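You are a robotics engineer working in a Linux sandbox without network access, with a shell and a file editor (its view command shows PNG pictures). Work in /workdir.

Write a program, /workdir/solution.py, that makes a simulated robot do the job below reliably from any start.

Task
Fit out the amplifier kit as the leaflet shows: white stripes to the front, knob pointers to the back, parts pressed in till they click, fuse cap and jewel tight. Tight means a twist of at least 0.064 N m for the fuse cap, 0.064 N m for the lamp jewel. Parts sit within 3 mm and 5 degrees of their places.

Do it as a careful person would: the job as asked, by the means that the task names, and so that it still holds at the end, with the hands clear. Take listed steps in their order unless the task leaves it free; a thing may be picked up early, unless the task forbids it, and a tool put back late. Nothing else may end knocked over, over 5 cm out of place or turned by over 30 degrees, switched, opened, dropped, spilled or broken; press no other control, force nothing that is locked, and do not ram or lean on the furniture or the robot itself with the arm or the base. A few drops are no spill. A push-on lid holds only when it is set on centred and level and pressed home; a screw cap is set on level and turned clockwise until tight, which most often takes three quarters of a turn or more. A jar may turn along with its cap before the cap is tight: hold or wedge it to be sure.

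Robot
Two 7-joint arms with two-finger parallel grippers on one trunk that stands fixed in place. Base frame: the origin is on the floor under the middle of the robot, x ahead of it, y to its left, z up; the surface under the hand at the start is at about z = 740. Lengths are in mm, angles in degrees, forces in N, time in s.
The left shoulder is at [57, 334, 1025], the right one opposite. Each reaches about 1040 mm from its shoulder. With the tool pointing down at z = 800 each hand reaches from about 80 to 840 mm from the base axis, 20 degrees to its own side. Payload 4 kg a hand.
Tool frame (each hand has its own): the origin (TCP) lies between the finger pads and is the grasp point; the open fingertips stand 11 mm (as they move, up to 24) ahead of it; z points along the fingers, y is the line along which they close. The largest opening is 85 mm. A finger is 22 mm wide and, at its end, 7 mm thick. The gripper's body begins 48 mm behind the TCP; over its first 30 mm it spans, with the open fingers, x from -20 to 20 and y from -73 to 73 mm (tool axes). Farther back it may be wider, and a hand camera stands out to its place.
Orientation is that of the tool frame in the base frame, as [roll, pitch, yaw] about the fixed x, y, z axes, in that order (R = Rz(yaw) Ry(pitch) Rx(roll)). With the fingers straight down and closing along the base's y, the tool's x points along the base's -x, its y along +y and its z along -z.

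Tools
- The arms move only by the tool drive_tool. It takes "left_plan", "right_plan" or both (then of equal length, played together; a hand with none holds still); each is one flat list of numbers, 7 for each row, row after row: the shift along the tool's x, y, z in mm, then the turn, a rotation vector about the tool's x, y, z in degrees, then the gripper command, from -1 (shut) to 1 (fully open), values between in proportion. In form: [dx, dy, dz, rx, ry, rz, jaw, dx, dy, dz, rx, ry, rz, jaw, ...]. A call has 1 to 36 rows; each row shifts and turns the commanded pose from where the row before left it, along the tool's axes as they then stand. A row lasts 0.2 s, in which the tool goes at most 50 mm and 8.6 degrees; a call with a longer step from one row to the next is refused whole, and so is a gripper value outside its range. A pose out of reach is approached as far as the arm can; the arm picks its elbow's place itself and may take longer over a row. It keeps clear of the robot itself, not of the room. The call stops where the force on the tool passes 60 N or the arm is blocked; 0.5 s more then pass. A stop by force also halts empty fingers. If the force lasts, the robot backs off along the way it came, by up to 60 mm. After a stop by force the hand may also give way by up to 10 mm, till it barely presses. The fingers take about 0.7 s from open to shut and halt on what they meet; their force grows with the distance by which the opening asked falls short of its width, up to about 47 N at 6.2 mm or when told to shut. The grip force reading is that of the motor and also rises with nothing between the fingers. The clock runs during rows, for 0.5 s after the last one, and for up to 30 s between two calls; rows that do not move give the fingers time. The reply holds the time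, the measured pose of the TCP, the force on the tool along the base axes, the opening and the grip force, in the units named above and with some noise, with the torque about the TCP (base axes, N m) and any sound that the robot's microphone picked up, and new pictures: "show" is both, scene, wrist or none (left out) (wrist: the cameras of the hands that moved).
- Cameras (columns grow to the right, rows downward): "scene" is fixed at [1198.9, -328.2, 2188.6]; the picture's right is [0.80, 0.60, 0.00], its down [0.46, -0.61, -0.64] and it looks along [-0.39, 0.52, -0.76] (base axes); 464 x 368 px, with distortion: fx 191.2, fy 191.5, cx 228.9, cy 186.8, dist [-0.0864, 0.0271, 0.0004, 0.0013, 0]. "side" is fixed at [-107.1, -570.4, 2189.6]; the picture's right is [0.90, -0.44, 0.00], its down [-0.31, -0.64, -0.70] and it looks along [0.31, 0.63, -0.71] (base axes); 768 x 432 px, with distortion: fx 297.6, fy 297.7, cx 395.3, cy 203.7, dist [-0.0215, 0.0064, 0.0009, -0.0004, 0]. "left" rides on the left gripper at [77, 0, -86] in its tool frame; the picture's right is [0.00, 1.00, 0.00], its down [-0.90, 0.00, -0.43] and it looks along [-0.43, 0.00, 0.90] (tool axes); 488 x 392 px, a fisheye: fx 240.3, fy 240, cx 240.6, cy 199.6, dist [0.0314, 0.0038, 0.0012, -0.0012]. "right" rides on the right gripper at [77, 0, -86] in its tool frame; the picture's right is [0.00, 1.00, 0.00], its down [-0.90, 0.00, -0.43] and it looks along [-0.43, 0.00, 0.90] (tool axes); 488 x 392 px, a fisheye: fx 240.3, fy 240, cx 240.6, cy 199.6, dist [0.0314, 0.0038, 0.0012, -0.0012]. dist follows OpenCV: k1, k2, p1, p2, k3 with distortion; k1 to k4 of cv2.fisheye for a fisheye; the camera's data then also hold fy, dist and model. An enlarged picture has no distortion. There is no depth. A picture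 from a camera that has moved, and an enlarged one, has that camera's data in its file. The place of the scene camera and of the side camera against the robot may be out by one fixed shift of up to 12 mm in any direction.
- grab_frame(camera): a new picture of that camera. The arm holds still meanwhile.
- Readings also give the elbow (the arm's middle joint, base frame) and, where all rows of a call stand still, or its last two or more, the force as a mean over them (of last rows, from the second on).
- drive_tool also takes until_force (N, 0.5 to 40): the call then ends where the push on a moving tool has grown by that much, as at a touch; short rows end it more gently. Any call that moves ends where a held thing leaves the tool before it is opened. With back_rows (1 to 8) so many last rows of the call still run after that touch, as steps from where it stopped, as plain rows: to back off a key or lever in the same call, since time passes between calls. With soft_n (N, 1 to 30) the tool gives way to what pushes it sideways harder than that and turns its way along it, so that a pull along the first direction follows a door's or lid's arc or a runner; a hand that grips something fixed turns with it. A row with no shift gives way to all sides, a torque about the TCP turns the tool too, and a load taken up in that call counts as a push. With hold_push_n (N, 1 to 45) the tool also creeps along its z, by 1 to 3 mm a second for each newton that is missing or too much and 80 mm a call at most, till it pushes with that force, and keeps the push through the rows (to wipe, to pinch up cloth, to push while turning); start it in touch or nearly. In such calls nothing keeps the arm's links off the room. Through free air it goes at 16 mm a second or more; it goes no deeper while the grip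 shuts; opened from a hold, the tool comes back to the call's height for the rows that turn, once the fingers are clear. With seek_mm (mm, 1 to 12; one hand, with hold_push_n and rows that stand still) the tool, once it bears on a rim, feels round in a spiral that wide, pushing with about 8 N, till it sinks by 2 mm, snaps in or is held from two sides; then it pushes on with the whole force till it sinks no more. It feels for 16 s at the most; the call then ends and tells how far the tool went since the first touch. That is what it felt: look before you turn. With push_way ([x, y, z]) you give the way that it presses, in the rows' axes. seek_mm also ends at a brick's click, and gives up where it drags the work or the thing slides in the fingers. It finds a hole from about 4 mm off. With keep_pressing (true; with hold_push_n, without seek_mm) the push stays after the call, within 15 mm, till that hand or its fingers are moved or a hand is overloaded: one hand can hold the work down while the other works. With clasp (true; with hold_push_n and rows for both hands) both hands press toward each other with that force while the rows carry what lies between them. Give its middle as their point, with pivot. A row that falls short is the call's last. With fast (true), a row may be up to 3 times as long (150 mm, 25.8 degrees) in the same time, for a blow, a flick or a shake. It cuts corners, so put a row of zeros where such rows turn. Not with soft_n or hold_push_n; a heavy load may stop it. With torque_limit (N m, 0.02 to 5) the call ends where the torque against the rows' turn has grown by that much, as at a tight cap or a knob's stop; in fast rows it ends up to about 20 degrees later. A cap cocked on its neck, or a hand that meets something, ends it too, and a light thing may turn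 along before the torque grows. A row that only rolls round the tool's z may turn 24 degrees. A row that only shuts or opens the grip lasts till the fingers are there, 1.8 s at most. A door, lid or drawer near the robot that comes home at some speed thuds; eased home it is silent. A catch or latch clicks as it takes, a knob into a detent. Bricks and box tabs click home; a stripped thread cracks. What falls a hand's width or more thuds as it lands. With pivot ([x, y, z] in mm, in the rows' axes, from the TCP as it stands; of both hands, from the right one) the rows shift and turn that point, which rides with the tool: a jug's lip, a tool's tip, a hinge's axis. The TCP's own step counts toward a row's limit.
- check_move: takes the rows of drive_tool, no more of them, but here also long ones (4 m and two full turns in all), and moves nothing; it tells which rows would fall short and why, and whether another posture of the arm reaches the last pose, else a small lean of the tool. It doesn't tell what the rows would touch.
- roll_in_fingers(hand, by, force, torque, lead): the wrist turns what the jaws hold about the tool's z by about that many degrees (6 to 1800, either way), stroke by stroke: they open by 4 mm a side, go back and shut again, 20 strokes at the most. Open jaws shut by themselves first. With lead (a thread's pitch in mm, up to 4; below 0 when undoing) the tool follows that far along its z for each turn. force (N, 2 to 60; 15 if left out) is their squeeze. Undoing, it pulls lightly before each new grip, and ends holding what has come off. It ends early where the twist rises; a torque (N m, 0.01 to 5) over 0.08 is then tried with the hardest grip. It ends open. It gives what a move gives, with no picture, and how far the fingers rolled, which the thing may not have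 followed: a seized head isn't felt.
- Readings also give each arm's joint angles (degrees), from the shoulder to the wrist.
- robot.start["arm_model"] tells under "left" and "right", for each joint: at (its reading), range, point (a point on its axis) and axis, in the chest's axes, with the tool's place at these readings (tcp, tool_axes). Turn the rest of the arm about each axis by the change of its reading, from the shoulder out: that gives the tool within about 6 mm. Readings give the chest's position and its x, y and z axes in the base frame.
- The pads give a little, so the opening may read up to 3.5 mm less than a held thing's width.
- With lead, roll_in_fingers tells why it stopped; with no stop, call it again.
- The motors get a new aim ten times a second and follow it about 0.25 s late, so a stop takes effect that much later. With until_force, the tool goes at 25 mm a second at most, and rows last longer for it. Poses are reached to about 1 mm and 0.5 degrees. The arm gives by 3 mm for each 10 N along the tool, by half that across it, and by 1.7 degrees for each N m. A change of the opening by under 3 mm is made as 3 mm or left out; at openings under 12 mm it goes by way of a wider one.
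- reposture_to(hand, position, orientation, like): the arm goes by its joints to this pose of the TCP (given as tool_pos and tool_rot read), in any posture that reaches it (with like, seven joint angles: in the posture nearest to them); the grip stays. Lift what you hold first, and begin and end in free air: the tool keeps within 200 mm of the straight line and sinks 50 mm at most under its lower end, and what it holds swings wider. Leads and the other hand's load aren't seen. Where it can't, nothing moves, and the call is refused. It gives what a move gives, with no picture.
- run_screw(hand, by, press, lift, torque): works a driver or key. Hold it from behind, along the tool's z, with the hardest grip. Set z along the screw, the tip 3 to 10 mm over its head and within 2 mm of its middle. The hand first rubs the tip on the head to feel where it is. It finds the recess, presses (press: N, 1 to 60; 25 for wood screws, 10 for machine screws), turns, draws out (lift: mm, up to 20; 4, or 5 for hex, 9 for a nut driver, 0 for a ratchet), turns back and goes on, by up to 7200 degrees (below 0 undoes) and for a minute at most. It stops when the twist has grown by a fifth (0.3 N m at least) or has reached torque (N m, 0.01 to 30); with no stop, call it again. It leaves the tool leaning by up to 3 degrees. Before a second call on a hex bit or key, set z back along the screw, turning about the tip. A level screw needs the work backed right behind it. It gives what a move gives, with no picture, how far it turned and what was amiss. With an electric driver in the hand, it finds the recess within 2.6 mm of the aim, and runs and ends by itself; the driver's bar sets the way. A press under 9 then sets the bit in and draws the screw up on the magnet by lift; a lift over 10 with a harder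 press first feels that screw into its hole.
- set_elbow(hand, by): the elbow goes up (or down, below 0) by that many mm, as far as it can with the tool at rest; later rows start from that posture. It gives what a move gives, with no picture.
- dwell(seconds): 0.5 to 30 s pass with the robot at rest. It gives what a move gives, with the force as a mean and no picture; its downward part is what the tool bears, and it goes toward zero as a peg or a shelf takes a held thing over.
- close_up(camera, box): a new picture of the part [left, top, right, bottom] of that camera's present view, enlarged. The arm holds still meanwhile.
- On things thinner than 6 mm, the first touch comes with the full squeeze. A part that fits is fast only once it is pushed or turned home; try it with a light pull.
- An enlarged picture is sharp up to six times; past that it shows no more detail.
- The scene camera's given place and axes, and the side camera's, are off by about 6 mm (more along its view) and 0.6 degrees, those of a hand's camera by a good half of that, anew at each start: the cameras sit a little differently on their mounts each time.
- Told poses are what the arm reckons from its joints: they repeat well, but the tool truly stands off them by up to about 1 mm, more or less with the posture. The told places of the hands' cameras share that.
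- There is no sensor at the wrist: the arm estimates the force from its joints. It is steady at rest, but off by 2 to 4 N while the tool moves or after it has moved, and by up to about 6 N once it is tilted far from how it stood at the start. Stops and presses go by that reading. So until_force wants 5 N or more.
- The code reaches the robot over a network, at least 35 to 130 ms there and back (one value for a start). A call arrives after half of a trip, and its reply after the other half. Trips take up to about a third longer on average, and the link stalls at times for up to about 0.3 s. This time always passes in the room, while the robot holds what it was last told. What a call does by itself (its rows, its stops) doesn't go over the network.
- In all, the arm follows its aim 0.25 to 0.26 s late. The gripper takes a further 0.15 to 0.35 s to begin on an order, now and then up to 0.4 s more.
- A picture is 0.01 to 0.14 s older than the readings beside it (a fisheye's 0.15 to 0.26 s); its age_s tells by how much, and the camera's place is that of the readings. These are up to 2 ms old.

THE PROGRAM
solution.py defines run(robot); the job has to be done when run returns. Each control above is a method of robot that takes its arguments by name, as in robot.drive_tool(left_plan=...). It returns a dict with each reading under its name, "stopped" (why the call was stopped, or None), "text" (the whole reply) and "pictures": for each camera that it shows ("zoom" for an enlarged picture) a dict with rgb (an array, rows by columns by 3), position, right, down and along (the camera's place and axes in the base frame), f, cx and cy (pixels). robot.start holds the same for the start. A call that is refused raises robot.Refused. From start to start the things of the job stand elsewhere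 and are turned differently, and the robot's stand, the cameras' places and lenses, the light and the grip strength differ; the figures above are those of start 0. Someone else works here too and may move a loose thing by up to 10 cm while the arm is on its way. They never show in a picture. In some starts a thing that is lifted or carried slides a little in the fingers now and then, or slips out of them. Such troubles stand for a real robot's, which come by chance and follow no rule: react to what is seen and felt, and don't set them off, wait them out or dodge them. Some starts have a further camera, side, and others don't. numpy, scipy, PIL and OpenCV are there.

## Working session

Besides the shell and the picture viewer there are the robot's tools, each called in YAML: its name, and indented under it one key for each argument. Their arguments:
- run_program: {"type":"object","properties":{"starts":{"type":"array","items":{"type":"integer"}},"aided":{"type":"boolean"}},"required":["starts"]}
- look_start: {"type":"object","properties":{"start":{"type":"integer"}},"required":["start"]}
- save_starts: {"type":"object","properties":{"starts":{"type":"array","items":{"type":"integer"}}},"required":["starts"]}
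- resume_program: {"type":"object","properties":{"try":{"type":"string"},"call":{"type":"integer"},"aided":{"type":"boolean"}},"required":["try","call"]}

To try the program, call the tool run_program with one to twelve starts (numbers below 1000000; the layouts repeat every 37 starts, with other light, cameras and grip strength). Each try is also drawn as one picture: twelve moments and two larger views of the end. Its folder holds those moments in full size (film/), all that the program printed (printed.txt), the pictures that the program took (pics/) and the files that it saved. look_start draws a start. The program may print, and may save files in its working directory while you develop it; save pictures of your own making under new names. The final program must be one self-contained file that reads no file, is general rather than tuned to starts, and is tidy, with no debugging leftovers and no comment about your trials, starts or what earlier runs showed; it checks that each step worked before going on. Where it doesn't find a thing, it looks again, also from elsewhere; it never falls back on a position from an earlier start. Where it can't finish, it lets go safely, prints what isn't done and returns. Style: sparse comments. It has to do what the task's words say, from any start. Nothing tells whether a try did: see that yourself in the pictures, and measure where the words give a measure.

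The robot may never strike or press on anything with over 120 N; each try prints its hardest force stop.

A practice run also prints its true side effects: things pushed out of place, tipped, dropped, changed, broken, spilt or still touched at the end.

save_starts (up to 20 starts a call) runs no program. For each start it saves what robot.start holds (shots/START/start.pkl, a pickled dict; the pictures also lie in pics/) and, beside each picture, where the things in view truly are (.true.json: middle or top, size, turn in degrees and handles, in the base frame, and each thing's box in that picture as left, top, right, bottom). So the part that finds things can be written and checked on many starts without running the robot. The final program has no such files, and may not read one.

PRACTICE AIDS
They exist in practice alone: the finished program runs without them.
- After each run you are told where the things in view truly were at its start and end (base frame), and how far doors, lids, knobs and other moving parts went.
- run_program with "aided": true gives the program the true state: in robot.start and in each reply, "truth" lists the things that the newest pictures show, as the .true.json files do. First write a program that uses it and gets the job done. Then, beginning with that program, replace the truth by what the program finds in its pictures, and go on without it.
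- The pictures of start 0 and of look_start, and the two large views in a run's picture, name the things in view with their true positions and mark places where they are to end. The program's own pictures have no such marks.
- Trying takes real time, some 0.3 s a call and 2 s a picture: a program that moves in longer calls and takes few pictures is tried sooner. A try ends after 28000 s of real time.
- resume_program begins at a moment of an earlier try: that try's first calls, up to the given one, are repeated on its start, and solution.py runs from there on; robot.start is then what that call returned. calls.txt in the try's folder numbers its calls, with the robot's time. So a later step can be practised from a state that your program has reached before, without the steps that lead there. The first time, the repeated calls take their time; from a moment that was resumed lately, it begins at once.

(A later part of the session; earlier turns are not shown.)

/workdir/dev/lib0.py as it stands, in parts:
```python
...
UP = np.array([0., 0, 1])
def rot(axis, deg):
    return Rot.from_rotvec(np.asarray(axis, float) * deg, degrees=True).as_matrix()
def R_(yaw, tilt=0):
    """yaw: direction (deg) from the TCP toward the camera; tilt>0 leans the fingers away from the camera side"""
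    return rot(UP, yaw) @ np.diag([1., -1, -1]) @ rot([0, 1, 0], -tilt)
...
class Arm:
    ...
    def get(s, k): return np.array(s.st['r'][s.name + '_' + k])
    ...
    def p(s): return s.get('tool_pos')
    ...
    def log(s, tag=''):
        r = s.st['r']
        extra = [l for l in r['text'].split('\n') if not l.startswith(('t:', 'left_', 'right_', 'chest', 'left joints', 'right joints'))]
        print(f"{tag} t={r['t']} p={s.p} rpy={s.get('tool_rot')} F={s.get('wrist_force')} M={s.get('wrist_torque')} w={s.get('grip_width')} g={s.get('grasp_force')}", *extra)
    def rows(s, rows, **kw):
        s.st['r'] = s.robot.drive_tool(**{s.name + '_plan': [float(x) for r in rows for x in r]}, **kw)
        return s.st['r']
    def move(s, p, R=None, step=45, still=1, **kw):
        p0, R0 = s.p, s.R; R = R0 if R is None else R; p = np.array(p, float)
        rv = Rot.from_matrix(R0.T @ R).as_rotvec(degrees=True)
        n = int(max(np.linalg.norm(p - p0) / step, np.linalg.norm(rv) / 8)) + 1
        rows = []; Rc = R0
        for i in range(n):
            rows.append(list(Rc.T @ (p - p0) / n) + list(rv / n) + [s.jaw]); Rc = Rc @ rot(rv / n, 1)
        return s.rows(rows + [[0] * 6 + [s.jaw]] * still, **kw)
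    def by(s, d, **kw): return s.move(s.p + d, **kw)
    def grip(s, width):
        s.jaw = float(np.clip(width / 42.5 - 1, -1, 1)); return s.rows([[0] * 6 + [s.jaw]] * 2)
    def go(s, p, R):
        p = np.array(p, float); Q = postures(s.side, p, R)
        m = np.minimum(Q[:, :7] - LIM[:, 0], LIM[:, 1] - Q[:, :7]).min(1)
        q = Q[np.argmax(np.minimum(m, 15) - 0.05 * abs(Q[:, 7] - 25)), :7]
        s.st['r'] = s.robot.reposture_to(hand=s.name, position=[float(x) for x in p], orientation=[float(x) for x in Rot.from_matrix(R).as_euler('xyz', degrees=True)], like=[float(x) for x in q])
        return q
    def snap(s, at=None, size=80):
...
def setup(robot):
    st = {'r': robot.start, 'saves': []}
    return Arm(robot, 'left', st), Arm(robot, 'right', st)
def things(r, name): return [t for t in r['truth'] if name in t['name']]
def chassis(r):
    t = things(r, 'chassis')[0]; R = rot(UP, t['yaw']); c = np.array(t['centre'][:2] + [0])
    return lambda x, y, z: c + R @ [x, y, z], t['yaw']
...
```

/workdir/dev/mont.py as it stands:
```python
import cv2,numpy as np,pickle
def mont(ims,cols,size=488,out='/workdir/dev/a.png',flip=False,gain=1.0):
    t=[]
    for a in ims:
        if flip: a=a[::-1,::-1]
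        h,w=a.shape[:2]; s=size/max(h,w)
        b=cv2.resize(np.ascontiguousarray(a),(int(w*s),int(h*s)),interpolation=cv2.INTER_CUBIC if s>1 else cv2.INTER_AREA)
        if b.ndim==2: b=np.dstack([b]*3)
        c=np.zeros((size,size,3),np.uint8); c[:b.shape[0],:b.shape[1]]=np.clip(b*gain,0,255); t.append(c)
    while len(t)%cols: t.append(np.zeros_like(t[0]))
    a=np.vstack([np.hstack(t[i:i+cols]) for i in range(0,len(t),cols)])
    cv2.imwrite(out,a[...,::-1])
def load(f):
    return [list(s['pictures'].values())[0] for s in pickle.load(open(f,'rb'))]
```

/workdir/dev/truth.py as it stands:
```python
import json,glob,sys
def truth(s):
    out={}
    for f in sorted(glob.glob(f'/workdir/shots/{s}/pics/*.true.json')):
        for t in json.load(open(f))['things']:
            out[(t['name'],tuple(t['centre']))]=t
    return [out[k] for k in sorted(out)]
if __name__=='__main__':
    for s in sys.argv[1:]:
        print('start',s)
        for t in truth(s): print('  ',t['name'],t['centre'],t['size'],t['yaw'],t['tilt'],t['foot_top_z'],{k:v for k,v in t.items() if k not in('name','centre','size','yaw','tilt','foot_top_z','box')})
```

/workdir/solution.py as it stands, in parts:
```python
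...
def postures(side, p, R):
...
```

resume_program:
  try: "runs/018_start36"
  call: 112
  aided: true

```text
start 36: the program ran to its end; ended at 391 s after 11 calls; force stops 0; side effects: none; picture: runs/019_start36/film.png
truly, at the start (base frame, mm): amplifier chassis middle [533.0, -3.0, 799.0], turned -90.0 degrees; mains fuse middle [537.0, -260.0, 762.0], turned -91.0 degrees; output valve middle [694.0, 435.0, 758.0], turned -97.0 degrees; output valve middle [676.0, 249.0, 795.0], turned -125.0 degrees; rectifier valve middle [676.0, 315.0, 797.0], turned -40.0 degrees; plug-in capacitor middle [610.0, 381.0, 782.0], turned -105.0 degrees; plug-in capacitor middle [610.0, 249.0, 782.0], turned -60.0 degrees; preamp valve middle [610.0, 315.0, 781.0], turned -140.0 degrees; preamp valve middle [544.0, 381.0, 781.0], turned -80.0 degrees; preamp valve middle [544.0, 315.0, 781.0], turned -50.0 degrees; preamp valve middle [544.0, 249.0, 781.0], turned -115.0 degrees; valve shield middle [669.0, -264.0, 786.0], turned -91.0 degrees; valve shield middle [667.0, -330.0, 786.0], turned -91.0 degrees; valve shield middle [665.0, -396.0, 786.0], turned -91.0 degrees; valve shield middle [599.0, -394.0, 786.0], turned -91.0 degrees; control knob middle [605.0, -258.0, 755.0], turned -66.0 degrees
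truly, at the end (base frame, mm): amplifier chassis middle [533.0, -3.0, 799.0], turned -90.0 degrees; output valve middle [694.0, 435.0, 758.0], turned -97.0 degrees; output valve middle [676.0, 249.0, 795.0], turned -125.0 degrees; rectifier valve middle [597.0, 69.0, 850.0], turned -90.0 degrees; plug-in capacitor middle [526.0, 157.0, 836.0], turned -101.0 degrees; plug-in capacitor middle [610.0, 249.0, 782.0], turned -60.0 degrees; preamp valve middle [610.0, 315.0, 781.0], turned -140.0 degrees; preamp valve middle [544.0, 315.0, 781.0], turned -50.0 degrees; preamp valve middle [544.0, 249.0, 781.0], turned -115.0 degrees; valve shield middle [668.0, -264.0, 786.0], turned -91.0 degrees; valve shield middle [667.0, -330.0, 786.0], turned -91.0 degrees; valve shield middle [665.0, -395.0, 786.0], turned -91.0 degrees; valve shield middle [529.0, 27.0, 836.0], turned -93.0 degrees; control knob middle [466.0, -32.0, 807.0], turned -91.0 degrees; control knob middle [614.0, -302.0, 755.0], turned -131.0 degrees; control knob middle [602.0, -344.0, 755.0], turned -31.0 degrees
roll t=300.0 p=[463.8 159.3 845.2] rpy=[-179.6    0.    50.9] F=[ 2.3 -0.1  1.6] M=[-0.02  0.27 -0.04] w=22.9 g=55.9 heard: pop fingers rolled: 310.0 strokes: 3 stopped: it has come off its thread and is still held
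[48.5 54.5 -4.1 57.   3.2 68.6 -1.2]
roll t=322.9 p=[464.  159.9 845.6] rpy=[-179.6    0.1 -128.9] F=[ 1.9 -0.6  1.7] M=[0.11 0.38 0.07] w=34.9 g=0.0 fingers rolled: 360.0 strokes: 3
[  63.2   56.3   31.    57.9  -26.4   71.8 -164.9]
roll t=355.1 p=[463.7 159.  846.3] rpy=[ 179.9   -0.1 -129.2] F=[ 2.1  0.1 -0.4] M=[-0.08  0.38 -0.11] w=34.9 g=0.0 fingers rolled: 360.0 strokes: 3
[  62.7   56.2   30.3   57.9  -26.2   71.9 -165.1]
roll t=378.4 p=[463.3 158.9 847.4] rpy=[179.3  -0.2  65.8] F=[ 2.5 -0.2  2.6] M=[ 0.01  0.44 -0.07] w=34.9 g=0.1 fingers rolled: 31.0 strokes: 2 stopped: the twist at the wrist rose to the torque asked for
[ 45.6  54.6 -12.2  57.6  11.4  68.5   8.9]
roll t=390.6 p=[463.3 158.8 847.6] rpy=[179.2  -0.2  64.5] F=[ 3.  -2.1  0.8] M=[0.28 0.54 0.  ] w=34.9 g=0.1 fingers rolled: 1.0 strokes: 2 stopped: the twist at the wrist rose to the torque asked for
[ 45.8  54.5 -11.8  57.6  11.1  68.5   7.7]
```

```bash
cd /workdir
cp dev/lib0.py solution.py; cat >> solution.py <<'E'
def run(robot):
    L, R = setup(robot); T = robot.start
    C, cy = chassis(T); A=R
    L.go([330,400,1020], R_(180))
    def lg(t): print(t, A.p, A.get('tool_rot')[2], 'F',A.get('wrist_force'),'M',A.get('wrist_torque'), A.st['r'].get('heard'), A.st['r']['stopped'])
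    def pick(A,p,yaw,zg,w):
        A.grip(w); A.go([p[0],p[1],950], R_(yaw)); A.move([p[0],p[1],zg], R_(yaw), still=3); A.snap([p[0],p[1],755],60); A.grip(0); A.log('grip'); A.move([p[0],p[1],1000]); return zg
    f = things(T,'fuse')[0]; F = lambda x,y: np.array(f['centre'])+rot(UP,f['yaw']+90)@[x,y,0]
    pick(R,F(2,-134),180,773,40)
    s=C(162,-70,805); R.go([s[0],s[1],1000], R_(cy-90)); R.move([s[0],s[1],812+27], R_(cy-90), still=3); R.snap(s,60)
    R.by([0,0,-20],step=1,until_force=7); lg('touch'); R.snap(s,60)
    A.rows([[0]*6+[A.jaw]]*6, hold_push_n=8, seek_mm=3); A.log('seek'); R.snap(s,60)
    tot=0; z=A.p[2]
    for i in range(14):
        A.grip(33); A.move(np.r_[A.p[:2],z],R_(cy-90+45),still=2); A.grip(0); lg('regrip')
        for k in range(3):
            A.rows([[0,0,0,0,0,7.5,A.jaw]]*4+[[0]*6+[A.jaw]]*2); tot+=30; lg(tot)
            if A.st['r'].get('heard'): break
        if i%3==0: R.snap(s,60)
        if A.st['r'].get('heard'): break
    R.snap(s,60)
E
```

```text
(no output)
```

run_program:
  starts: [36]
  aided: true

```text
start 36: the program ran to its end; ended at 195 s after 104 calls; force stops 0; side effects: va jewel0 is still touched; picture: runs/020_start36/film.png
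truly, at the start (base frame, mm): amplifier chassis middle [533.0, -3.0, 799.0], turned -90.0 degrees; mains fuse middle [537.0, -260.0, 762.0], turned -91.0 degrees; output valve middle [694.0, 435.0, 758.0], turned -97.0 degrees; output valve middle [676.0, 249.0, 795.0], turned -125.0 degrees; rectifier valve middle [676.0, 315.0, 797.0], turned -40.0 degrees; plug-in capacitor middle [610.0, 381.0, 782.0], turned -105.0 degrees; plug-in capacitor middle [610.0, 249.0, 782.0], turned -60.0 degrees; preamp valve middle [610.0, 315.0, 781.0], turned -140.0 degrees; preamp valve middle [544.0, 381.0, 781.0], turned -80.0 degrees; preamp valve middle [544.0, 315.0, 781.0], turned -50.0 degrees; preamp valve middle [544.0, 249.0, 781.0], turned -115.0 degrees; valve shield middle [669.0, -264.0, 786.0], turned -91.0 degrees; valve shield middle [667.0, -330.0, 786.0], turned -91.0 degrees; valve shield middle [665.0, -396.0, 786.0], turned -91.0 degrees; valve shield middle [599.0, -394.0, 786.0], turned -91.0 degrees; control knob middle [605.0, -258.0, 755.0], turned -66.0 degrees
truly, at the end (base frame, mm): amplifier chassis middle [533.0, -3.0, 799.0], turned -90.0 degrees; mains fuse middle [537.0, -260.0, 762.0], turned -91.0 degrees; output valve middle [694.0, 435.0, 758.0], turned -97.0 degrees; output valve middle [676.0, 249.0, 795.0], turned -125.0 degrees; rectifier valve middle [676.0, 315.0, 797.0], turned -40.0 degrees; plug-in capacitor middle [610.0, 381.0, 782.0], turned -105.0 degrees; plug-in capacitor middle [610.0, 249.0, 782.0], turned -60.0 degrees; preamp valve middle [610.0, 315.0, 781.0], turned -140.0 degrees; preamp valve middle [544.0, 381.0, 781.0], turned -80.0 degrees; preamp valve middle [544.0, 315.0, 781.0], turned -50.0 degrees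; preamp valve middle [544.0, 249.0, 781.0], turned -115.0 degrees; valve shield middle [669.0, -264.0, 786.0], turned -91.0 degrees; valve shield middle [667.0, -330.0, 786.0], turned -91.0 degrees; valve shield middle [665.0, -396.0, 786.0], turned -91.0 degrees; valve shield middle [599.0, -394.0, 786.0], turned -91.0 degrees; control knob middle [605.0, -258.0, 755.0], turned -66.0 degrees
.5  826.3] 165.3 F [0.7 1.9 3.2] M [-0.47  0.07  0.09] None None
630 [ 461.7 -164.7  826.2] 135.0 F [ 2.8 -3.1  1.7] M [ 0.04  0.3  -0.04] None None
regrip [ 461.6 -164.1  826.6] -135.1 F [ 1.3 -0.1  1.6] M [0.05 0.22 0.03] None None
660 [ 461.7 -164.2  826.6] -164.8 F [ 2.5 -0.7  4. ] M [ 0.13  0.45 -0.01] None None
690 [ 461.7 -164.5  826.5] 165.0 F [1.5 1.1 1.8] M [-0.13  0.36  0.02] None None
720 [ 461.6 -164.7  826.4] 135.1 F [ 2.6 -1.9  1.3] M [-0.07  0.23  0.01] None None
regrip [ 461.7 -164.1  826.7] -135.2 F [1.  0.4 1.8] M [-0.07  0.09 -0.13] None None
750 [ 461.8 -164.4  826.6] -165.1 F [-0.1 -0.3  1. ] M [ 0.06 -0.07 -0.11] None None
780 [ 461.8 -164.6  826.5] 164.9 F [1.8 0.7 1.9] M [-0.16  0.26 -0.1 ] None None
810 [ 461.7 -164.9  826.4] 134.8 F [ 2.6 -2.3  1.9] M [-0.11  0.28 -0.11] None None
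regrip [ 461.5 -164.2  826.7] -134.9 F [-0.7  1.2  2.3] M [ 0.05  0.07 -0.05] None None
840 [ 461.7 -164.5  826.7] -164.8 F [2.1 2.  1.2] M [-0.3   0.29  0.09] None None
870 [ 461.7 -164.8  826.6] 165.2 F [-0.2  0.4  2.3] M [-0.01  0.06  0.03] None None
900 [ 461.8 -165.1  826.6] 135.1 F [ 2.1 -4.1  2.4] M [ 0.1   0.26 -0.05] None None
regrip [ 461.6 -164.4  826.8] -135.0 F [-0.9  0.1  2.2] M [0.08 0.04 0.04] None None
930 [ 461.6 -164.5  826.7] -164.9 F [-0.5  0.   0.9] M [0.04 0.05 0.01] None None
960 [ 461.7 -164.7  826.6] 165.1 F [1.4 0.  1.3] M [-0.13  0.23  0.04] None None
990 [ 461.5 -164.8  826.5] 135.0 F [ 3.8 -0.4  1.9] M [0.14 0.59 0.02] None None
regrip [ 461.9 -163.9  826.3] -135.1 F [ 1.6 -0.2  2.8] M [ 0.04  0.11 -0.17] None None
1020 [ 462.2 -164.3  826.2] -164.8 F [ 2.4 -1.7  2.4] M [ 0.22  0.34 -0.08] None None
1050 [ 462.  -164.7  826.1] 165.1 F [0.9 0.4 3.2] M [-0.21  0.19  0.06] None None
1080 [ 461.9 -165.   826.1] 135.2 F [-0.3 -2.7  2.7] M [-0.06 -0.05  0.03] None None
regrip [ 461.5 -164.4  826.6] -135.1 F [-1.  -0.3  3.6] M [ 0.06  0.06 -0.01] None None
1110 [ 461.9 -164.4  826.4] -164.8 F [ 0.7 -0.4  1.9] M [0.05 0.07 0.04] None None
1140 [ 461.4 -164.7  826.1] 165.0 F [0.9 1.2 2.5] M [-0.13  0.25  0.15] None None
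1170 [ 461.3 -164.5  826.3] 135.0 F [ 0.2 -1.1  0.9] M [0.02 0.35 0.19] None None
regrip [ 461.5 -164.2  826.5] -135.3 F [-0.8  0.2  0.6] M [ 0.08  0.05 -0.02] None None
1200 [ 461.7 -164.3  826.2] -164.8 F [2.4 0.3 1.6] M [-0.07  0.3   0.08] None None
1230 [ 461.7 -164.6  826. ] 165.0 F [ 1.8 -0.1  2. ] M [0.17 0.3  0.18] None None
1260 [ 461.6 -164.7  826.3] 135.2 F [ 1.8 -1.7  2. ] M [-0.11  0.34  0.2 ] None None
```

```bash
cd /workdir; cut -c1-250 runs/020_start36/printed.txt | head -36; python3 -c "
import sys; sys.path.insert(0,'dev')
from mont import *
P=load('runs/020_start36/saves.pkl'); print(len(P))
mont([p['rgb'] for p in P[:10]],5,300,gain=1.2)
"
```

```text
grip t=11.9 p=[ 537.  -394.2  773.4] rpy=[-179.9    0.3 -180. ] F=[ 2.7 -1.7  0.7] M=[ 0.17  0.36 -0.04] w=23.9 g=55.8
touch [ 461.8 -164.6  830.2] -179.7 F [ 1.4 -1.3  0.7] M [ 0.16  0.2  -0.06] None stopped in row 13 (right hand): the force on the tool changed by as much as was asked; the commanded pose now lies on the row's line, as far along as the tool got
seek t=28.4 p=[ 461.6 -164.7  826.6] rpy=[-179.6   -0.6  180. ] F=[ 0.9 -0.5  2.2] M=[0.07 0.2  0.06] w=23.9 g=55.5 the right tool went since the first touch: [-0.5, 0.1, -4.0] stopped in row 6 (right hand): it sank and bears again, or is held from t
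regrip [ 461.5 -164.5  826.6] -135.2 F [ 1.1 -0.8  1.4] M [ 0.21  0.4  -0.06] None None
30 [ 461.5 -164.7  826.5] -164.9 F [1.9 0.7 2.2] M [-0.05  0.15 -0.13] None None
60 [ 461.6 -164.8  826.4] 164.9 F [1.3 0.3 3.1] M [0.01 0.22 0.02] None None
90 [ 461.5 -165.1  826.3] 134.9 F [1.4 0.8 0.6] M [-0.16  0.2   0.06] None None
regrip [ 461.8 -164.2  826.9] -135.2 F [ 1.4 -1.1  1.1] M [ 0.28  0.32 -0.01] None None
120 [ 462.  -164.6  826.8] -164.9 F [2.1 0.  2.6] M [ 0.09  0.12 -0.09] None None
150 [ 462.1 -165.   826.7] 164.9 F [ 1.8 -1.8  1.4] M [-0.04  0.14 -0.05] None None
180 [ 461.8 -165.1  826.7] 134.7 F [ 2.2 -2.9  0.7] M [ 0.03  0.28 -0.04] None None
regrip [ 461.3 -164.5  827.2] -134.9 F [0.  0.2 3.3] M [0.11 0.18 0.04] None None
210 [ 461.3 -164.6  827.1] -165.1 F [ 1.2 -1.7  2.6] M [ 0.24  0.34 -0.02] None None
240 [ 461.3 -164.7  827. ] 165.1 F [2.2 1.4 3.1] M [-0.38  0.46 -0.03] None None
270 [ 461.3 -164.9  826.9] 135.1 F [ 4.4 -0.7  2. ] M [-0.14  0.63 -0.11] None None
regrip [ 461.5 -164.6  826.7] -135.0 F [ 0.6 -0.2  1.4] M [ 0.04  0.12 -0.13] None None
300 [ 461.6 -164.8  826.6] -165.0 F [ 1.5 -0.9  0.8] M [0.   0.3  0.03] None None
330 [ 461.5 -165.   826.5] 164.9 F [ 1.9 -0.4  1.4] M [-0.01  0.37  0.06] None None
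360 [ 461.5 -165.1  826.2] 135.1 F [ 2.6 -2.5  2.9] M [ 0.    0.24 -0.04] None None
regrip [ 461.6 -164.2  826.3] -134.7 F [ 1.6 -1.5  3.3] M [0.18 0.22 0.03] None None
390 [ 461.7 -164.4  826.2] -164.8 F [ 2.6 -1.8  3. ] M [ 0.12  0.33 -0.03] None None
420 [ 461.7 -164.7  826.1] 165.0 F [1.1 0.9 1.8] M [-0.26  0.17 -0.12] None None
450 [ 461.6 -164.9  826. ] 135.0 F [ 1.  -2.1  3.6] M [-0.06  0.03 -0.01] None None
regrip [ 461.7 -164.1  826.5] -134.7 F [0.3 0.9 2.8] M [-0.13  0.14  0.01] None None
480 [ 461.9 -164.4  826.4] -165.0 F [3.  0.4 1. ] M [ 0.03  0.42 -0.02] None None
510 [ 461.9 -164.8  826.3] 164.9 F [ 2.6 -3.2  2.7] M [0.05 0.32 0.08] None None
540 [ 461.8 -165.1  826.4] 134.8 F [ 3.8 -2.7  1.8] M [0.03 0.47 0.  ] None None
regrip [ 461.6 -164.1  826.5] -134.8 F [1.8 0.5 1.8] M [-0.08  0.35 -0.03] None None
570 [ 461.7 -164.3  826.4] -165.0 F [ 2.3 -0.9  2.9] M [0.14 0.45 0.07] None None
600 [ 461.8 -164.5  826.3] 165.3 F [0.7 1.9 3.2] M [-0.47  0.07  0.09] None None
630 [ 461.7 -164.7  826.2] 135.0 F [ 2.8 -3.1  1.7] M [ 0.04  0.3  -0.04] None None
regrip [ 461.6 -164.1  826.6] -135.1 F [ 1.3 -0.1  1.6] M [0.05 0.22 0.03] None None
660 [ 461.7 -164.2  826.6] -164.8 F [ 2.5 -0.7  4. ] M [ 0.13  0.45 -0.01] None None
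690 [ 461.7 -164.5  826.5] 165.0 F [1.5 1.1 1.8] M [-0.13  0.36  0.02] None None
720 [ 461.6 -164.7  826.4] 135.1 F [ 2.6 -1.9  1.3] M [-0.07  0.23  0.01] None None
regrip [ 461.7 -164.1  826.7] -135.2 F [1.  0.4 1.8] M [-0.07  0.09 -0.13] None None
10
```

View /workdir/dev/a.png

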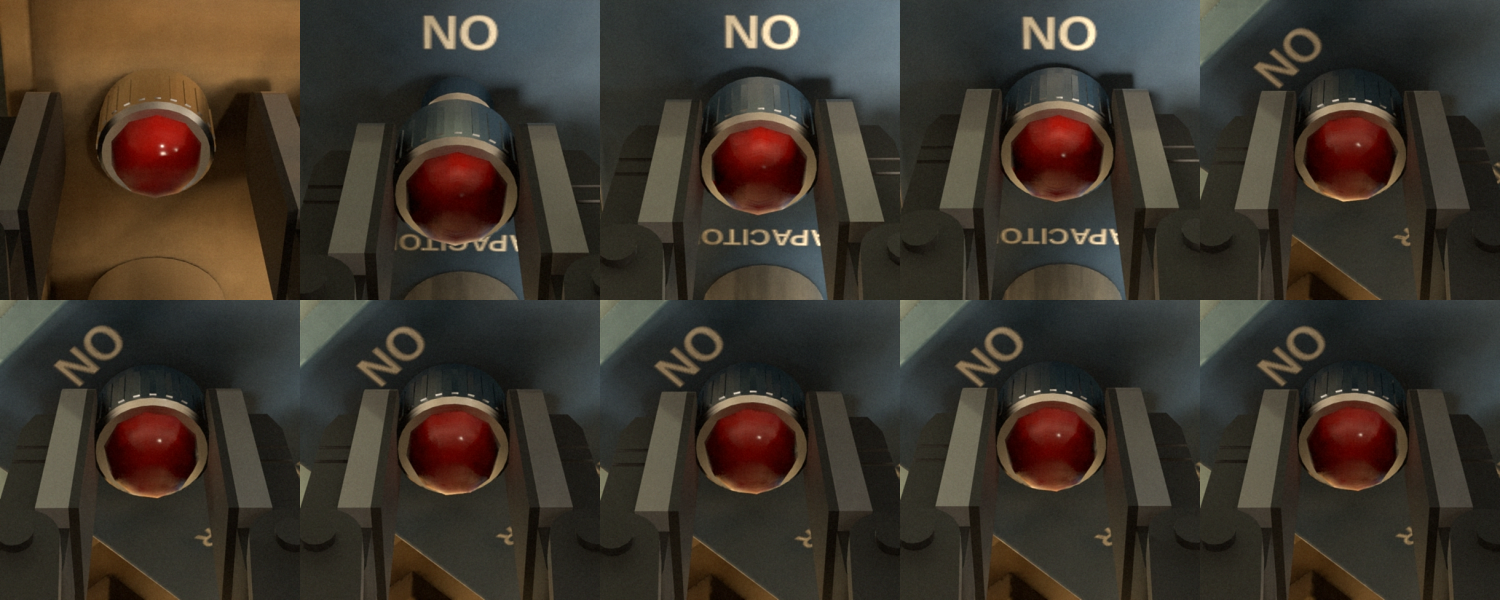

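```bash
cd /workdir; tail -2 runs/020_start36/calls.txt; cp dev/lib0.py solution.py; cat >> solution.py <<'E'
def run(robot):
    L, R = setup(robot); A=R; cy=-90; s=np.array([462,-164.5,805])
    def lg(t): print(t, A.get('wrist_torque')[2], A.st['r'].get('heard') or '', A.st['r']['stopped'] or '', end=' | ')
    tot=1260; z=826.4
    for i in range(8):
        A.grip(33); lg('open'); A.move(np.r_[A.p[:2],z],R_(cy-90+45),still=2); A.grip(0); lg('regrip'); R.snap(s,40)
        for k in range(6):
            A.rows([[0,0,0,0,0,7.5,A.jaw]]*2+[[0]*6+[A.jaw]]*2); tot+=15; lg(tot)
        print(); R.snap(s,40)
E
```

```text
103 195.1 s drive_tool
104 195.2 s close_up
```

resume_program:
  try: "runs/020_start36"
  call: 103

```text
start 36: the program ran to its end; ended at 321 s after 88 calls; force stops 0; side effects: va jewel0 is still touched; picture: runs/021_start36/film.png
truly, at the start (base frame, mm): amplifier chassis middle [533.0, -3.0, 799.0], turned -90.0 degrees; mains fuse middle [537.0, -260.0, 762.0], turned -91.0 degrees; output valve middle [694.0, 435.0, 758.0], turned -97.0 degrees; output valve middle [676.0, 249.0, 795.0], turned -125.0 degrees; rectifier valve middle [676.0, 315.0, 797.0], turned -40.0 degrees; plug-in capacitor middle [610.0, 381.0, 782.0], turned -105.0 degrees; plug-in capacitor middle [610.0, 249.0, 782.0], turned -60.0 degrees; preamp valve middle [610.0, 315.0, 781.0], turned -140.0 degrees; preamp valve middle [544.0, 381.0, 781.0], turned -80.0 degrees; preamp valve middle [544.0, 315.0, 781.0], turned -50.0 degrees; preamp valve middle [544.0, 249.0, 781.0], turned -115.0 degrees; valve shield middle [669.0, -264.0, 786.0], turned -91.0 degrees; valve shield middle [667.0, -330.0, 786.0], turned -91.0 degrees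; valve shield middle [665.0, -396.0, 786.0], turned -91.0 degrees; valve shield middle [599.0, -394.0, 786.0], turned -91.0 degrees; control knob middle [605.0, -258.0, 755.0], turned -66.0 degrees
truly, at the end (base frame, mm): amplifier chassis middle [533.0, -3.0, 799.0], turned -90.0 degrees; mains fuse middle [537.0, -260.0, 762.0], turned -91.0 degrees; output valve middle [694.0, 435.0, 758.0], turned -97.0 degrees; output valve middle [676.0, 249.0, 795.0], turned -125.0 degrees; rectifier valve middle [676.0, 315.0, 797.0], turned -40.0 degrees; plug-in capacitor middle [610.0, 381.0, 782.0], turned -105.0 degrees; plug-in capacitor middle [610.0, 249.0, 782.0], turned -60.0 degrees; preamp valve middle [610.0, 315.0, 781.0], turned -140.0 degrees; preamp valve middle [544.0, 381.0, 781.0], turned -80.0 degrees; preamp valve middle [544.0, 315.0, 781.0], turned -50.0 degrees; preamp valve middle [544.0, 249.0, 781.0], turned -115.0 degrees; valve shield middle [669.0, -264.0, 786.0], turned -91.0 degrees; valve shield middle [667.0, -330.0, 786.0], turned -91.0 degrees; valve shield middle [665.0, -396.0, 786.0], turned -91.0 degrees; valve shield middle [599.0, -394.0, 786.0], turned -91.0 degrees; control knob middle [605.0, -258.0, 755.0], turned -66.0 degrees
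open 0.07   | regrip -0.09   | 1275 0.18   | 1290 0.19   | 1305 0.17   | 1320 0.08   | 1335 0.33   | 1350 0.19   | 
open 0.02   | regrip -0.03   | 1365 0.25   | 1380 0.01   | 1395 0.27   | 1410 0.13   | 1425 0.2   | 1440 0.19   | 
open -0.03   | regrip -0.09   | 1455 0.26   | 1470 0.28   | 1485 0.44   | 1500 0.23   | 1515 0.24   | 1530 0.08   | 
open -0.16   | regrip -0.02   | 1545 0.3   | 1560 0.16   | 1575 0.27   | 1590 0.08   | 1605 0.33   | 1620 0.06   | 
open -0.02   | regrip -0.04   | 1635 0.2   | 1650 0.15   | 1665 0.24   | 1680 0.2   | 1695 0.39   | 1710 0.25   | 
open 0.05   | regrip -0.14   | 1725 0.25   | 1740 0.17   | 1755 0.24   | 1770 0.14   | 1785 0.3   | 1800 0.25   | 
open 0.08   | regrip -0.1   | 1815 0.28   | 1830 0.1   | 1845 0.35   | 1860 0.18   | 1875 0.17   | 1890 0.08   | 
open -0.1   | regrip 0.05   | 1905 0.25   | 1920 0.12   | 1935 0.34   | 1950 0.15   | 1965 0.21   | 1980 0.1   |
```

```bash
cd /workdir; python3 -c "
import sys; sys.path.insert(0,'dev')
from mont import *
P=load('runs/021_start36/saves.pkl'); print(len(P))
mont([p['rgb'] for p in P[:4]],4,380,gain=1.4)
"
```

```text
16
```

View /workdir/dev/a.png

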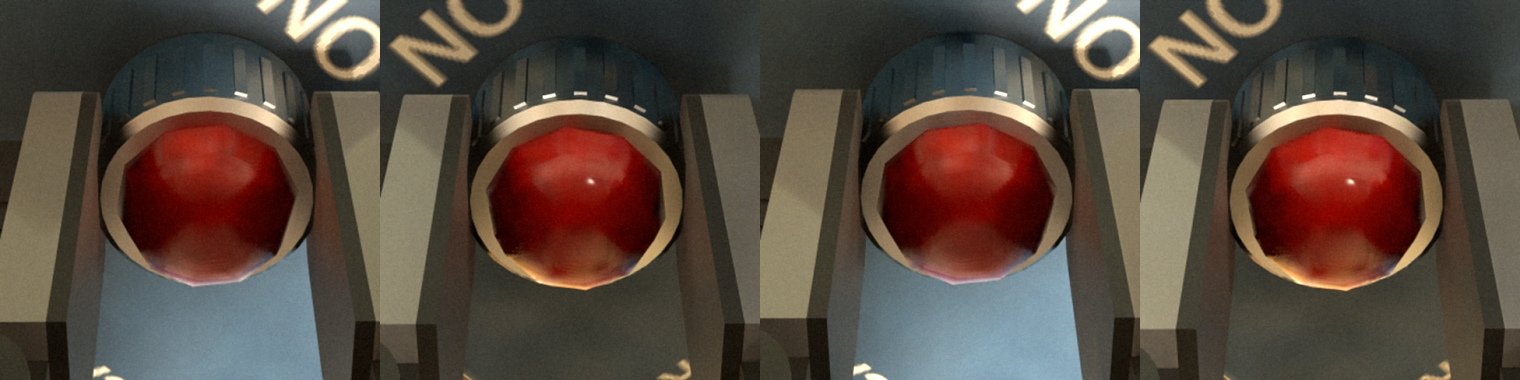

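```bash
cd /workdir
cat dev/summ.py; cat > dev/reach.py <<'E'
import numpy as np, json, glob, pickle
def truth(n):
    T={}
    for f in glob.glob(f'/workdir/shots/{n}/**/*.true.json',recursive=True):
        d=json.load(open(f)); d=d if isinstance(d,list) else d.get('things',d)
        for t in d: T[(t['name'],tuple(t['centre']))]=t
    return list(T.values())
if __name__=='__main__':
  for n in range(37):
    T=truth(n); c=[t for t in T if 'chassis' in t['name']][0]; a=np.radians(c['yaw']); R=np.array([[np.cos(a),-np.sin(a)],[np.sin(a),np.cos(a)]])
    W=lambda p: np.array(c['centre'][:2])+np.array(p)@R.T
    def tilt(P,side,z):
        d=np.linalg.norm(np.atleast_2d(P)-[60,332*side],axis=1); out=[]
        for x in d:
            for t in np.arange(0,60):
                if np.hypot(x-309.5*np.sin(np.radians(t)),z+309.5*np.cos(np.radians(t))-1025)<722: break
            out.append(int(t))
        return np.array(out)
    S=W([(-72,64),(0,64),(72,64),(-160,-8),(160,-8),(-90,-4),(-30,-4),(30,-4),(90,-4)]); K=W([(-90,-66),(-30,-66),(30,-66),(90,-66)]); F=W([(-162,-70),(162,-70)])
    V=[t['centre'][:2] for t in T if any(k in t['name'] for k in('output','rect','capac','preamp'))]; H=[t['centre'][:2] for t in T if 'shield' in t['name']]
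    print(n,int(c['yaw']),'sockL',tilt(S,1,900).max(),'either',np.minimum(tilt(S,1,900),tilt(S,-1,900)).max(),'| shieldR',tilt(S[5:],-1,960).max(),'| knobR',tilt(K,-1,840).max(),'either',np.minimum(tilt(K,1,840),tilt(K,-1,840)).max(),'| F R',tilt(F,-1,860),'L',tilt(F,1,860),'| pickL',tilt(V,1,850).max(),'pickR',tilt(H,-1,850).max())
E
python3 dev/reach.py
```

```text
from truth import truth
from collections import Counter
for s in range(37):
    T=truth(s)
    c=[t for t in T if t['name']=='amplifier chassis'][0]
    print(s,'chassis',c['centre'][:2],c['yaw'], dict(Counter(t['name'].split()[0][:4]+t['name'].split()[-1][:3] for t in T)))
    for t in T:
        if t is c: continue
        if t['tilt']>3 or t['foot_top_z'][0]<744: print('      ',t['name'],t['centre'],t['yaw'],t['tilt'],t['foot_top_z'])
0 -90 sockL 0 either 0 | shieldR 0 | knobR 0 either 0 | F R [0 0] L [0 0] | pickL 0 pickR 0
1 -92 sockL 0 either 0 | shieldR 10 | knobR 0 either 0 | F R [7 0] L [0 0] | pickL 0 pickR 0
2 -89 sockL 1 either 0 | shieldR 3 | knobR 0 either 0 | F R [0 0] L [0 0] | pickL 0 pickR 0
3 -79 sockL 20 either 0 | shieldR 0 | knobR 0 either 0 | F R [0 0] L [ 0 13] | pickL 0 pickR 0
4 -93 sockL 4 either 0 | shieldR 0 | knobR 0 either 0 | F R [0 0] L [0 0] | pickL 0 pickR 0
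5 -17 sockL 6 either 0 | shieldR 0 | knobR 0 either 0 | F R [0 0] L [0 8] | pickL 0 pickR 0
6 79 sockL 13 either 0 | shieldR 0 | knobR 0 either 0 | F R [0 0] L [20  0] | pickL 0 pickR 0
7 142 sockL 33 either 2 | shieldR 0 | knobR 0 either 0 | F R [9 0] L [32  0] | pickL 6 pickR 6
8 -174 sockL 11 either 0 | shieldR 0 | knobR 0 either 0 | F R [0 0] L [2 0] | pickL 0 pickR 0
9 -20 sockL 24 either 0 | shieldR 0 | knobR 0 either 0 | F R [0 0] L [ 0 26] | pickL 0 pickR 0
10 -6 sockL 19 either 16 | shieldR 9 | knobR 0 either 0 | F R [0 9] L [ 0 22] | pickL 4 pickR 3
11 7 sockL 0 either 0 | shieldR 2 | knobR 0 either 0 | F R [0 3] L [0 0] | pickL 0 pickR 0
12 94 sockL 7 either 0 | shieldR 8 | knobR 11 either 0 | F R [ 0 20] L [14  0] | pickL 0 pickR 0
13 -7 sockL 11 either 0 | shieldR 0 | knobR 0 either 0 | F R [0 0] L [ 0 15] | pickL 0 pickR 0
14 -87 sockL 0 either 0 | shieldR 0 | knobR 0 either 0 | F R [0 0] L [0 0] | pickL 0 pickR 0
15 80 sockL 11 either 2 | shieldR 20 | knobR 23 either 9 | F R [ 0 34] L [20  6] | pickL 3 pickR 4
16 -90 sockL 0 either 0 | shieldR 0 | knobR 0 either 0 | F R [0 0] L [0 0] | pickL 0 pickR 0
17 -87 sockL 0 either 0 | shieldR 0 | knobR 0 either 0 | F R [0 0] L [0 0] | pickL 0 pickR 0
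18 173 sockL 2 either 2 | shieldR 17 | knobR 19 either 0 | F R [30  0] L [0 0] | pickL 0 pickR 0
19 -24 sockL 25 either 7 | shieldR 1 | knobR 0 either 0 | F R [0 0] L [ 0 26] | pickL 5 pickR 5
20 80 sockL 34 either 10 | shieldR 11 | knobR 15 either 15 | F R [ 0 24] L [44 20] | pickL 6 pickR 7
21 176 sockL 15 either 0 | shieldR 0 | knobR 0 either 0 | F R [0 0] L [8 0] | pickL 0 pickR 0
22 -81 sockL 18 either 12 | shieldR 14 | knobR 0 either 0 | F R [5 0] L [0 9] | pickL 4 pickR 3
23 -2 sockL 11 either 11 | shieldR 24 | knobR 13 either 0 | F R [ 0 24] L [ 0 13] | pickL 9 pickR 9
24 -102 sockL 0 either 0 | shieldR 6 | knobR 0 either 0 | F R [7 0] L [0 0] | pickL 0 pickR 0
25 -96 sockL 8 either 0 | shieldR 0 | knobR 0 either 0 | F R [0 0] L [0 0] | pickL 0 pickR 0
26 -101 sockL 8 either 0 | shieldR 3 | knobR 0 either 0 | F R [0 0] L [0 0] | pickL 3 pickR 3
27 -178 sockL 9 either 9 | shieldR 7 | knobR 7 either 0 | F R [19  0] L [3 0] | pickL 1 pickR 0
28 180 sockL 0 either 0 | shieldR 0 | knobR 0 either 0 | F R [0 0] L [0 0] | pickL 0 pickR 0
29 -92 sockL 0 either 0 | shieldR 0 | knobR 0 either 0 | F R [0 0] L [0 0] | pickL 0 pickR 0
30 -93 sockL 0 either 0 | shieldR 0 | knobR 0 either 0 | F R [0 0] L [0 0] | pickL 0 pickR 0
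31 -81 sockL 0 either 0 | shieldR 8 | knobR 0 either 0 | F R [2 0] L [0 0] | pickL 0 pickR 0
32 -130 sockL 0 either 0 | shieldR 0 | knobR 0 either 0 | F R [0 0] L [0 0] | pickL 0 pickR 0
33 -94 sockL 10 either 0 | shieldR 0 | knobR 0 either 0 | F R [0 0] L [0 1] | pickL 0 pickR 0
34 174 sockL 0 either 0 | shieldR 0 | knobR 1 either 0 | F R [12  0] L [0 0] | pickL 0 pickR 0
35 -90 sockL 19 either 3 | shieldR 0 | knobR 0 either 0 | F R [0 0] L [ 0 10] | pickL 4 pickR 4
36 -90 sockL 0 either 0 | shieldR 0 | knobR 0 either 0 | F R [0 0] L [0 0] | pickL 0 pickR 0
```

```bash
cd /workdir; cat > dev/t1.py <<'E'
import sys; sys.path.insert(0,'/workdir/dev')
from mont import *
import lib0
ims=[]
for n in (0,7,15,20,23,28):
    s=pickle.load(open(f'shots/{n}/start.pkl','rb')); p=dict(s['pictures']['scene'])
    g=np.mgrid[1150:100:-2.5,800:-800:-2.5]; X=np.dstack([g[0],g[1],np.full_like(g[0],745)])
    c=np.stack([(X-p['position'])@p[k] for k in('right','down','along')],-1).reshape(-1,3)
    uv=cv2.projectPoints(c,np.zeros(3),np.zeros(3),np.array([[p['f'],0,p['cx']],[0,p['fy'],p['cy']],[0,0,1]]),np.array(p['dist']))[0].reshape(X.shape[:2]+(2,)).astype(np.float32)
    ims.append(cv2.remap(p['rgb'],uv[...,0],uv[...,1],cv2.INTER_CUBIC))
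a=np.vstack([np.hstack(ims[i:i+2]) for i in (0,2,4)]); cv2.imwrite('dev/a.png',a[...,::-1]); print(a.shape)
E
python3 dev/t1.py
```

```text
(1260, 1280, 3)
```

View /workdir/dev/a.png

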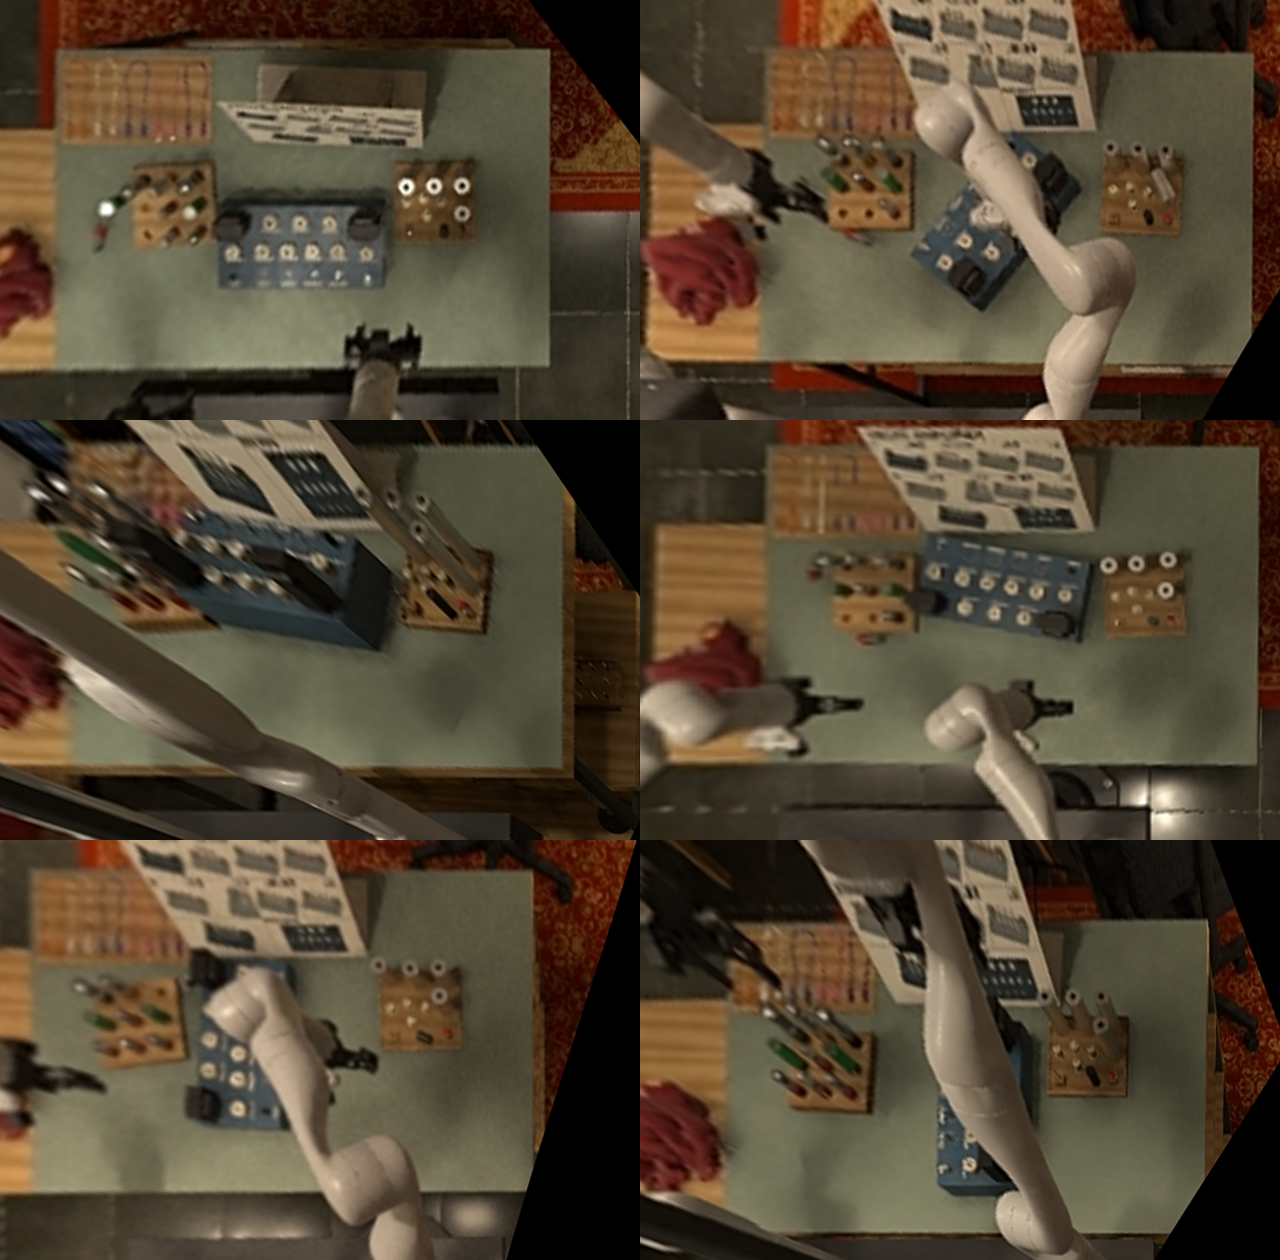

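```bash
cd /workdir; cp dev/lib0.py solution.py; cat >> solution.py <<'E'
def run(robot):
    L, R = setup(robot)
    def look_from(B, c, az, el, dist):
        d = np.array([np.cos(np.radians(el))*np.cos(np.radians(az)), np.cos(np.radians(el))*np.sin(np.radians(az)), np.sin(np.radians(el))])
        Rb = R_(az, -(90+el+5))
        return c - d*dist - Rb @ [77,0,-86], Rb
    R.go([330,-400,1050], R_(180))
    L.go([560,330,1050], R_(65)); c=L.p+[0,0,50]
    pb,Rb=look_from(R,c,65,0,480); R.go(pb,Rb); R.rows([[0]*6+[1]]*2)
    for w in (12,36,60,85):
        L.grip(w); r=R.snap(c,330); r['holder']=(L.p,L.R)
    L.go([560,330,1050], R_(155)); L.rows([[0]*6+[1]]*2); r=R.snap(c,330); r['holder']=(L.p,L.R)
    r=R.snap(c+[0,0,100],600); r['holder']=(L.p,L.R)
    pickle.dump(L.st['saves'], open('saves.pkl','wb'))
    for plan in ([0,0,-50,0,0,0,1],[-600,0,0,0,0,0,1],[0,0,0,0,0,170,1,0,0,0,0,0,170,1],[0,0,0,0,0,-170,1,0,0,0,0,0,-170,1]):
        r=robot.check_move(left_plan=plan); print({k:v for k,v in r.items() if k!='text'}, r['text'])
    print(L.get('joint angles'))
E
```

```text
(no output)
```

run_program:
  starts: [16]

```text
start 16: the program crashed; ended at 16 s after 2 calls; force stops 0; side effects: none; picture: runs/022_start16/film.png
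truly, at the start (base frame, mm): amplifier chassis middle [546.0, -9.0, 799.0], turned -90.0 degrees; mains fuse middle [543.0, -290.0, 762.0], turned -90.0 degrees; output valve middle [661.0, 380.0, 795.0], turned -70.0 degrees; output valve middle [660.0, 248.0, 795.0], turned -125.0 degrees; rectifier valve middle [661.0, 314.0, 797.0], turned -40.0 degrees; plug-in capacitor middle [595.0, 380.0, 782.0], turned -105.0 degrees; plug-in capacitor middle [594.0, 248.0, 782.0], turned -60.0 degrees; preamp valve middle [595.0, 314.0, 781.0], turned -140.0 degrees; preamp valve middle [529.0, 381.0, 781.0], turned -80.0 degrees; preamp valve middle [529.0, 315.0, 781.0], turned -50.0 degrees; preamp valve middle [528.0, 249.0, 781.0], turned -115.0 degrees; valve shield middle [675.0, -291.0, 786.0], turned -90.0 degrees; valve shield middle [675.0, -357.0, 786.0], turned -90.0 degrees; valve shield middle [674.0, -423.0, 786.0], turned -90.0 degrees; valve shield middle [608.0, -423.0, 786.0], turned -90.0 degrees; control knob middle [611.0, -287.0, 755.0], turned -65.0 degrees
truly, at the end (base frame, mm): amplifier chassis middle [546.0, -9.0, 799.0], turned -90.0 degrees; mains fuse middle [543.0, -290.0, 762.0], turned -90.0 degrees; output valve middle [661.0, 380.0, 795.0], turned -70.0 degrees; output valve middle [660.0, 248.0, 795.0], turned -125.0 degrees; rectifier valve middle [661.0, 314.0, 797.0], turned -40.0 degrees; plug-in capacitor middle [595.0, 380.0, 782.0], turned -105.0 degrees; plug-in capacitor middle [594.0, 248.0, 782.0], turned -60.0 degrees; preamp valve middle [595.0, 314.0, 781.0], turned -140.0 degrees; preamp valve middle [529.0, 381.0, 781.0], turned -80.0 degrees; preamp valve middle [529.0, 315.0, 781.0], turned -50.0 degrees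; preamp valve middle [528.0, 249.0, 781.0], turned -115.0 degrees; valve shield middle [675.0, -291.0, 786.0], turned -90.0 degrees; valve shield middle [675.0, -357.0, 786.0], turned -90.0 degrees; valve shield middle [674.0, -423.0, 786.0], turned -90.0 degrees; valve shield middle [608.0, -423.0, 786.0], turned -90.0 degrees; control knob middle [611.0, -287.0, 755.0], turned -65.0 degrees
Traceback (most recent call last):
  File "solution.py", line 142, in run
    pb,Rb=look_from(R,c,65,0,480); R.go(pb,Rb); R.rows([[0]*6+[1]]*2)
                                   ~~~~^^^^^^^
  File "solution.py", line 58, in go
    q = Q[np.argmax(np.minimum(m, 15) - 0.05 * abs(Q[:, 7] - 25)), :7]
          ~~~~~~~~~^^^^^^^^^^^^^^^^^^^^^^^^^^^^^^^^^^^^^^^^^^^^^^
ValueError: attempt to get argmax of an empty sequence
```

```bash
cd /workdir; sed -i 's/L.go(\[560,330,1050\], R_(65))/L.go([600,380,1050], R_(90))/; s/look_from(R,c,65,0,480)/look_from(R,c,90,0,450)/; s/L.go(\[560,330,1050\], R_(155))/L.go([600,380,1050], R_(180))/' solution.py; python3 -c "
import solution as s, numpy as np
Rb=s.R_(90,-95); c=np.array([600,380,1100.]); p=c-np.array([0,450,0])-Rb@[77,0,-86]; print(p); Q=s.postures(-1,p,Rb); print(Q[::4])"
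```

```text
[ 600.     22.38 1030.79]
[[  36.09   75.1    63.57   86.04 -146.68  130.46  117.92  -60.  ]
 [  28.94   65.75   44.79   86.04 -126.02  119.74  131.57  -40.  ]
 [  18.18   59.26   23.43   86.04 -110.19  106.09  139.45  -20.  ]
 [   4.88   56.91   -0.     86.04  -96.9    91.06  143.1     0.  ]
 [  -8.43   59.26  -23.43   86.04  -84.17   75.62  143.25   20.  ]
 [ -19.19   65.75  -44.79   86.04  -70.04   60.55  139.54   40.  ]
 [ -26.34   75.1   -63.57   86.04  -51.76   47.02  130.25   60.  ]
 [ -29.93   86.07  -80.53   86.04  -25.58   37.26  112.25   80.  ]]
```

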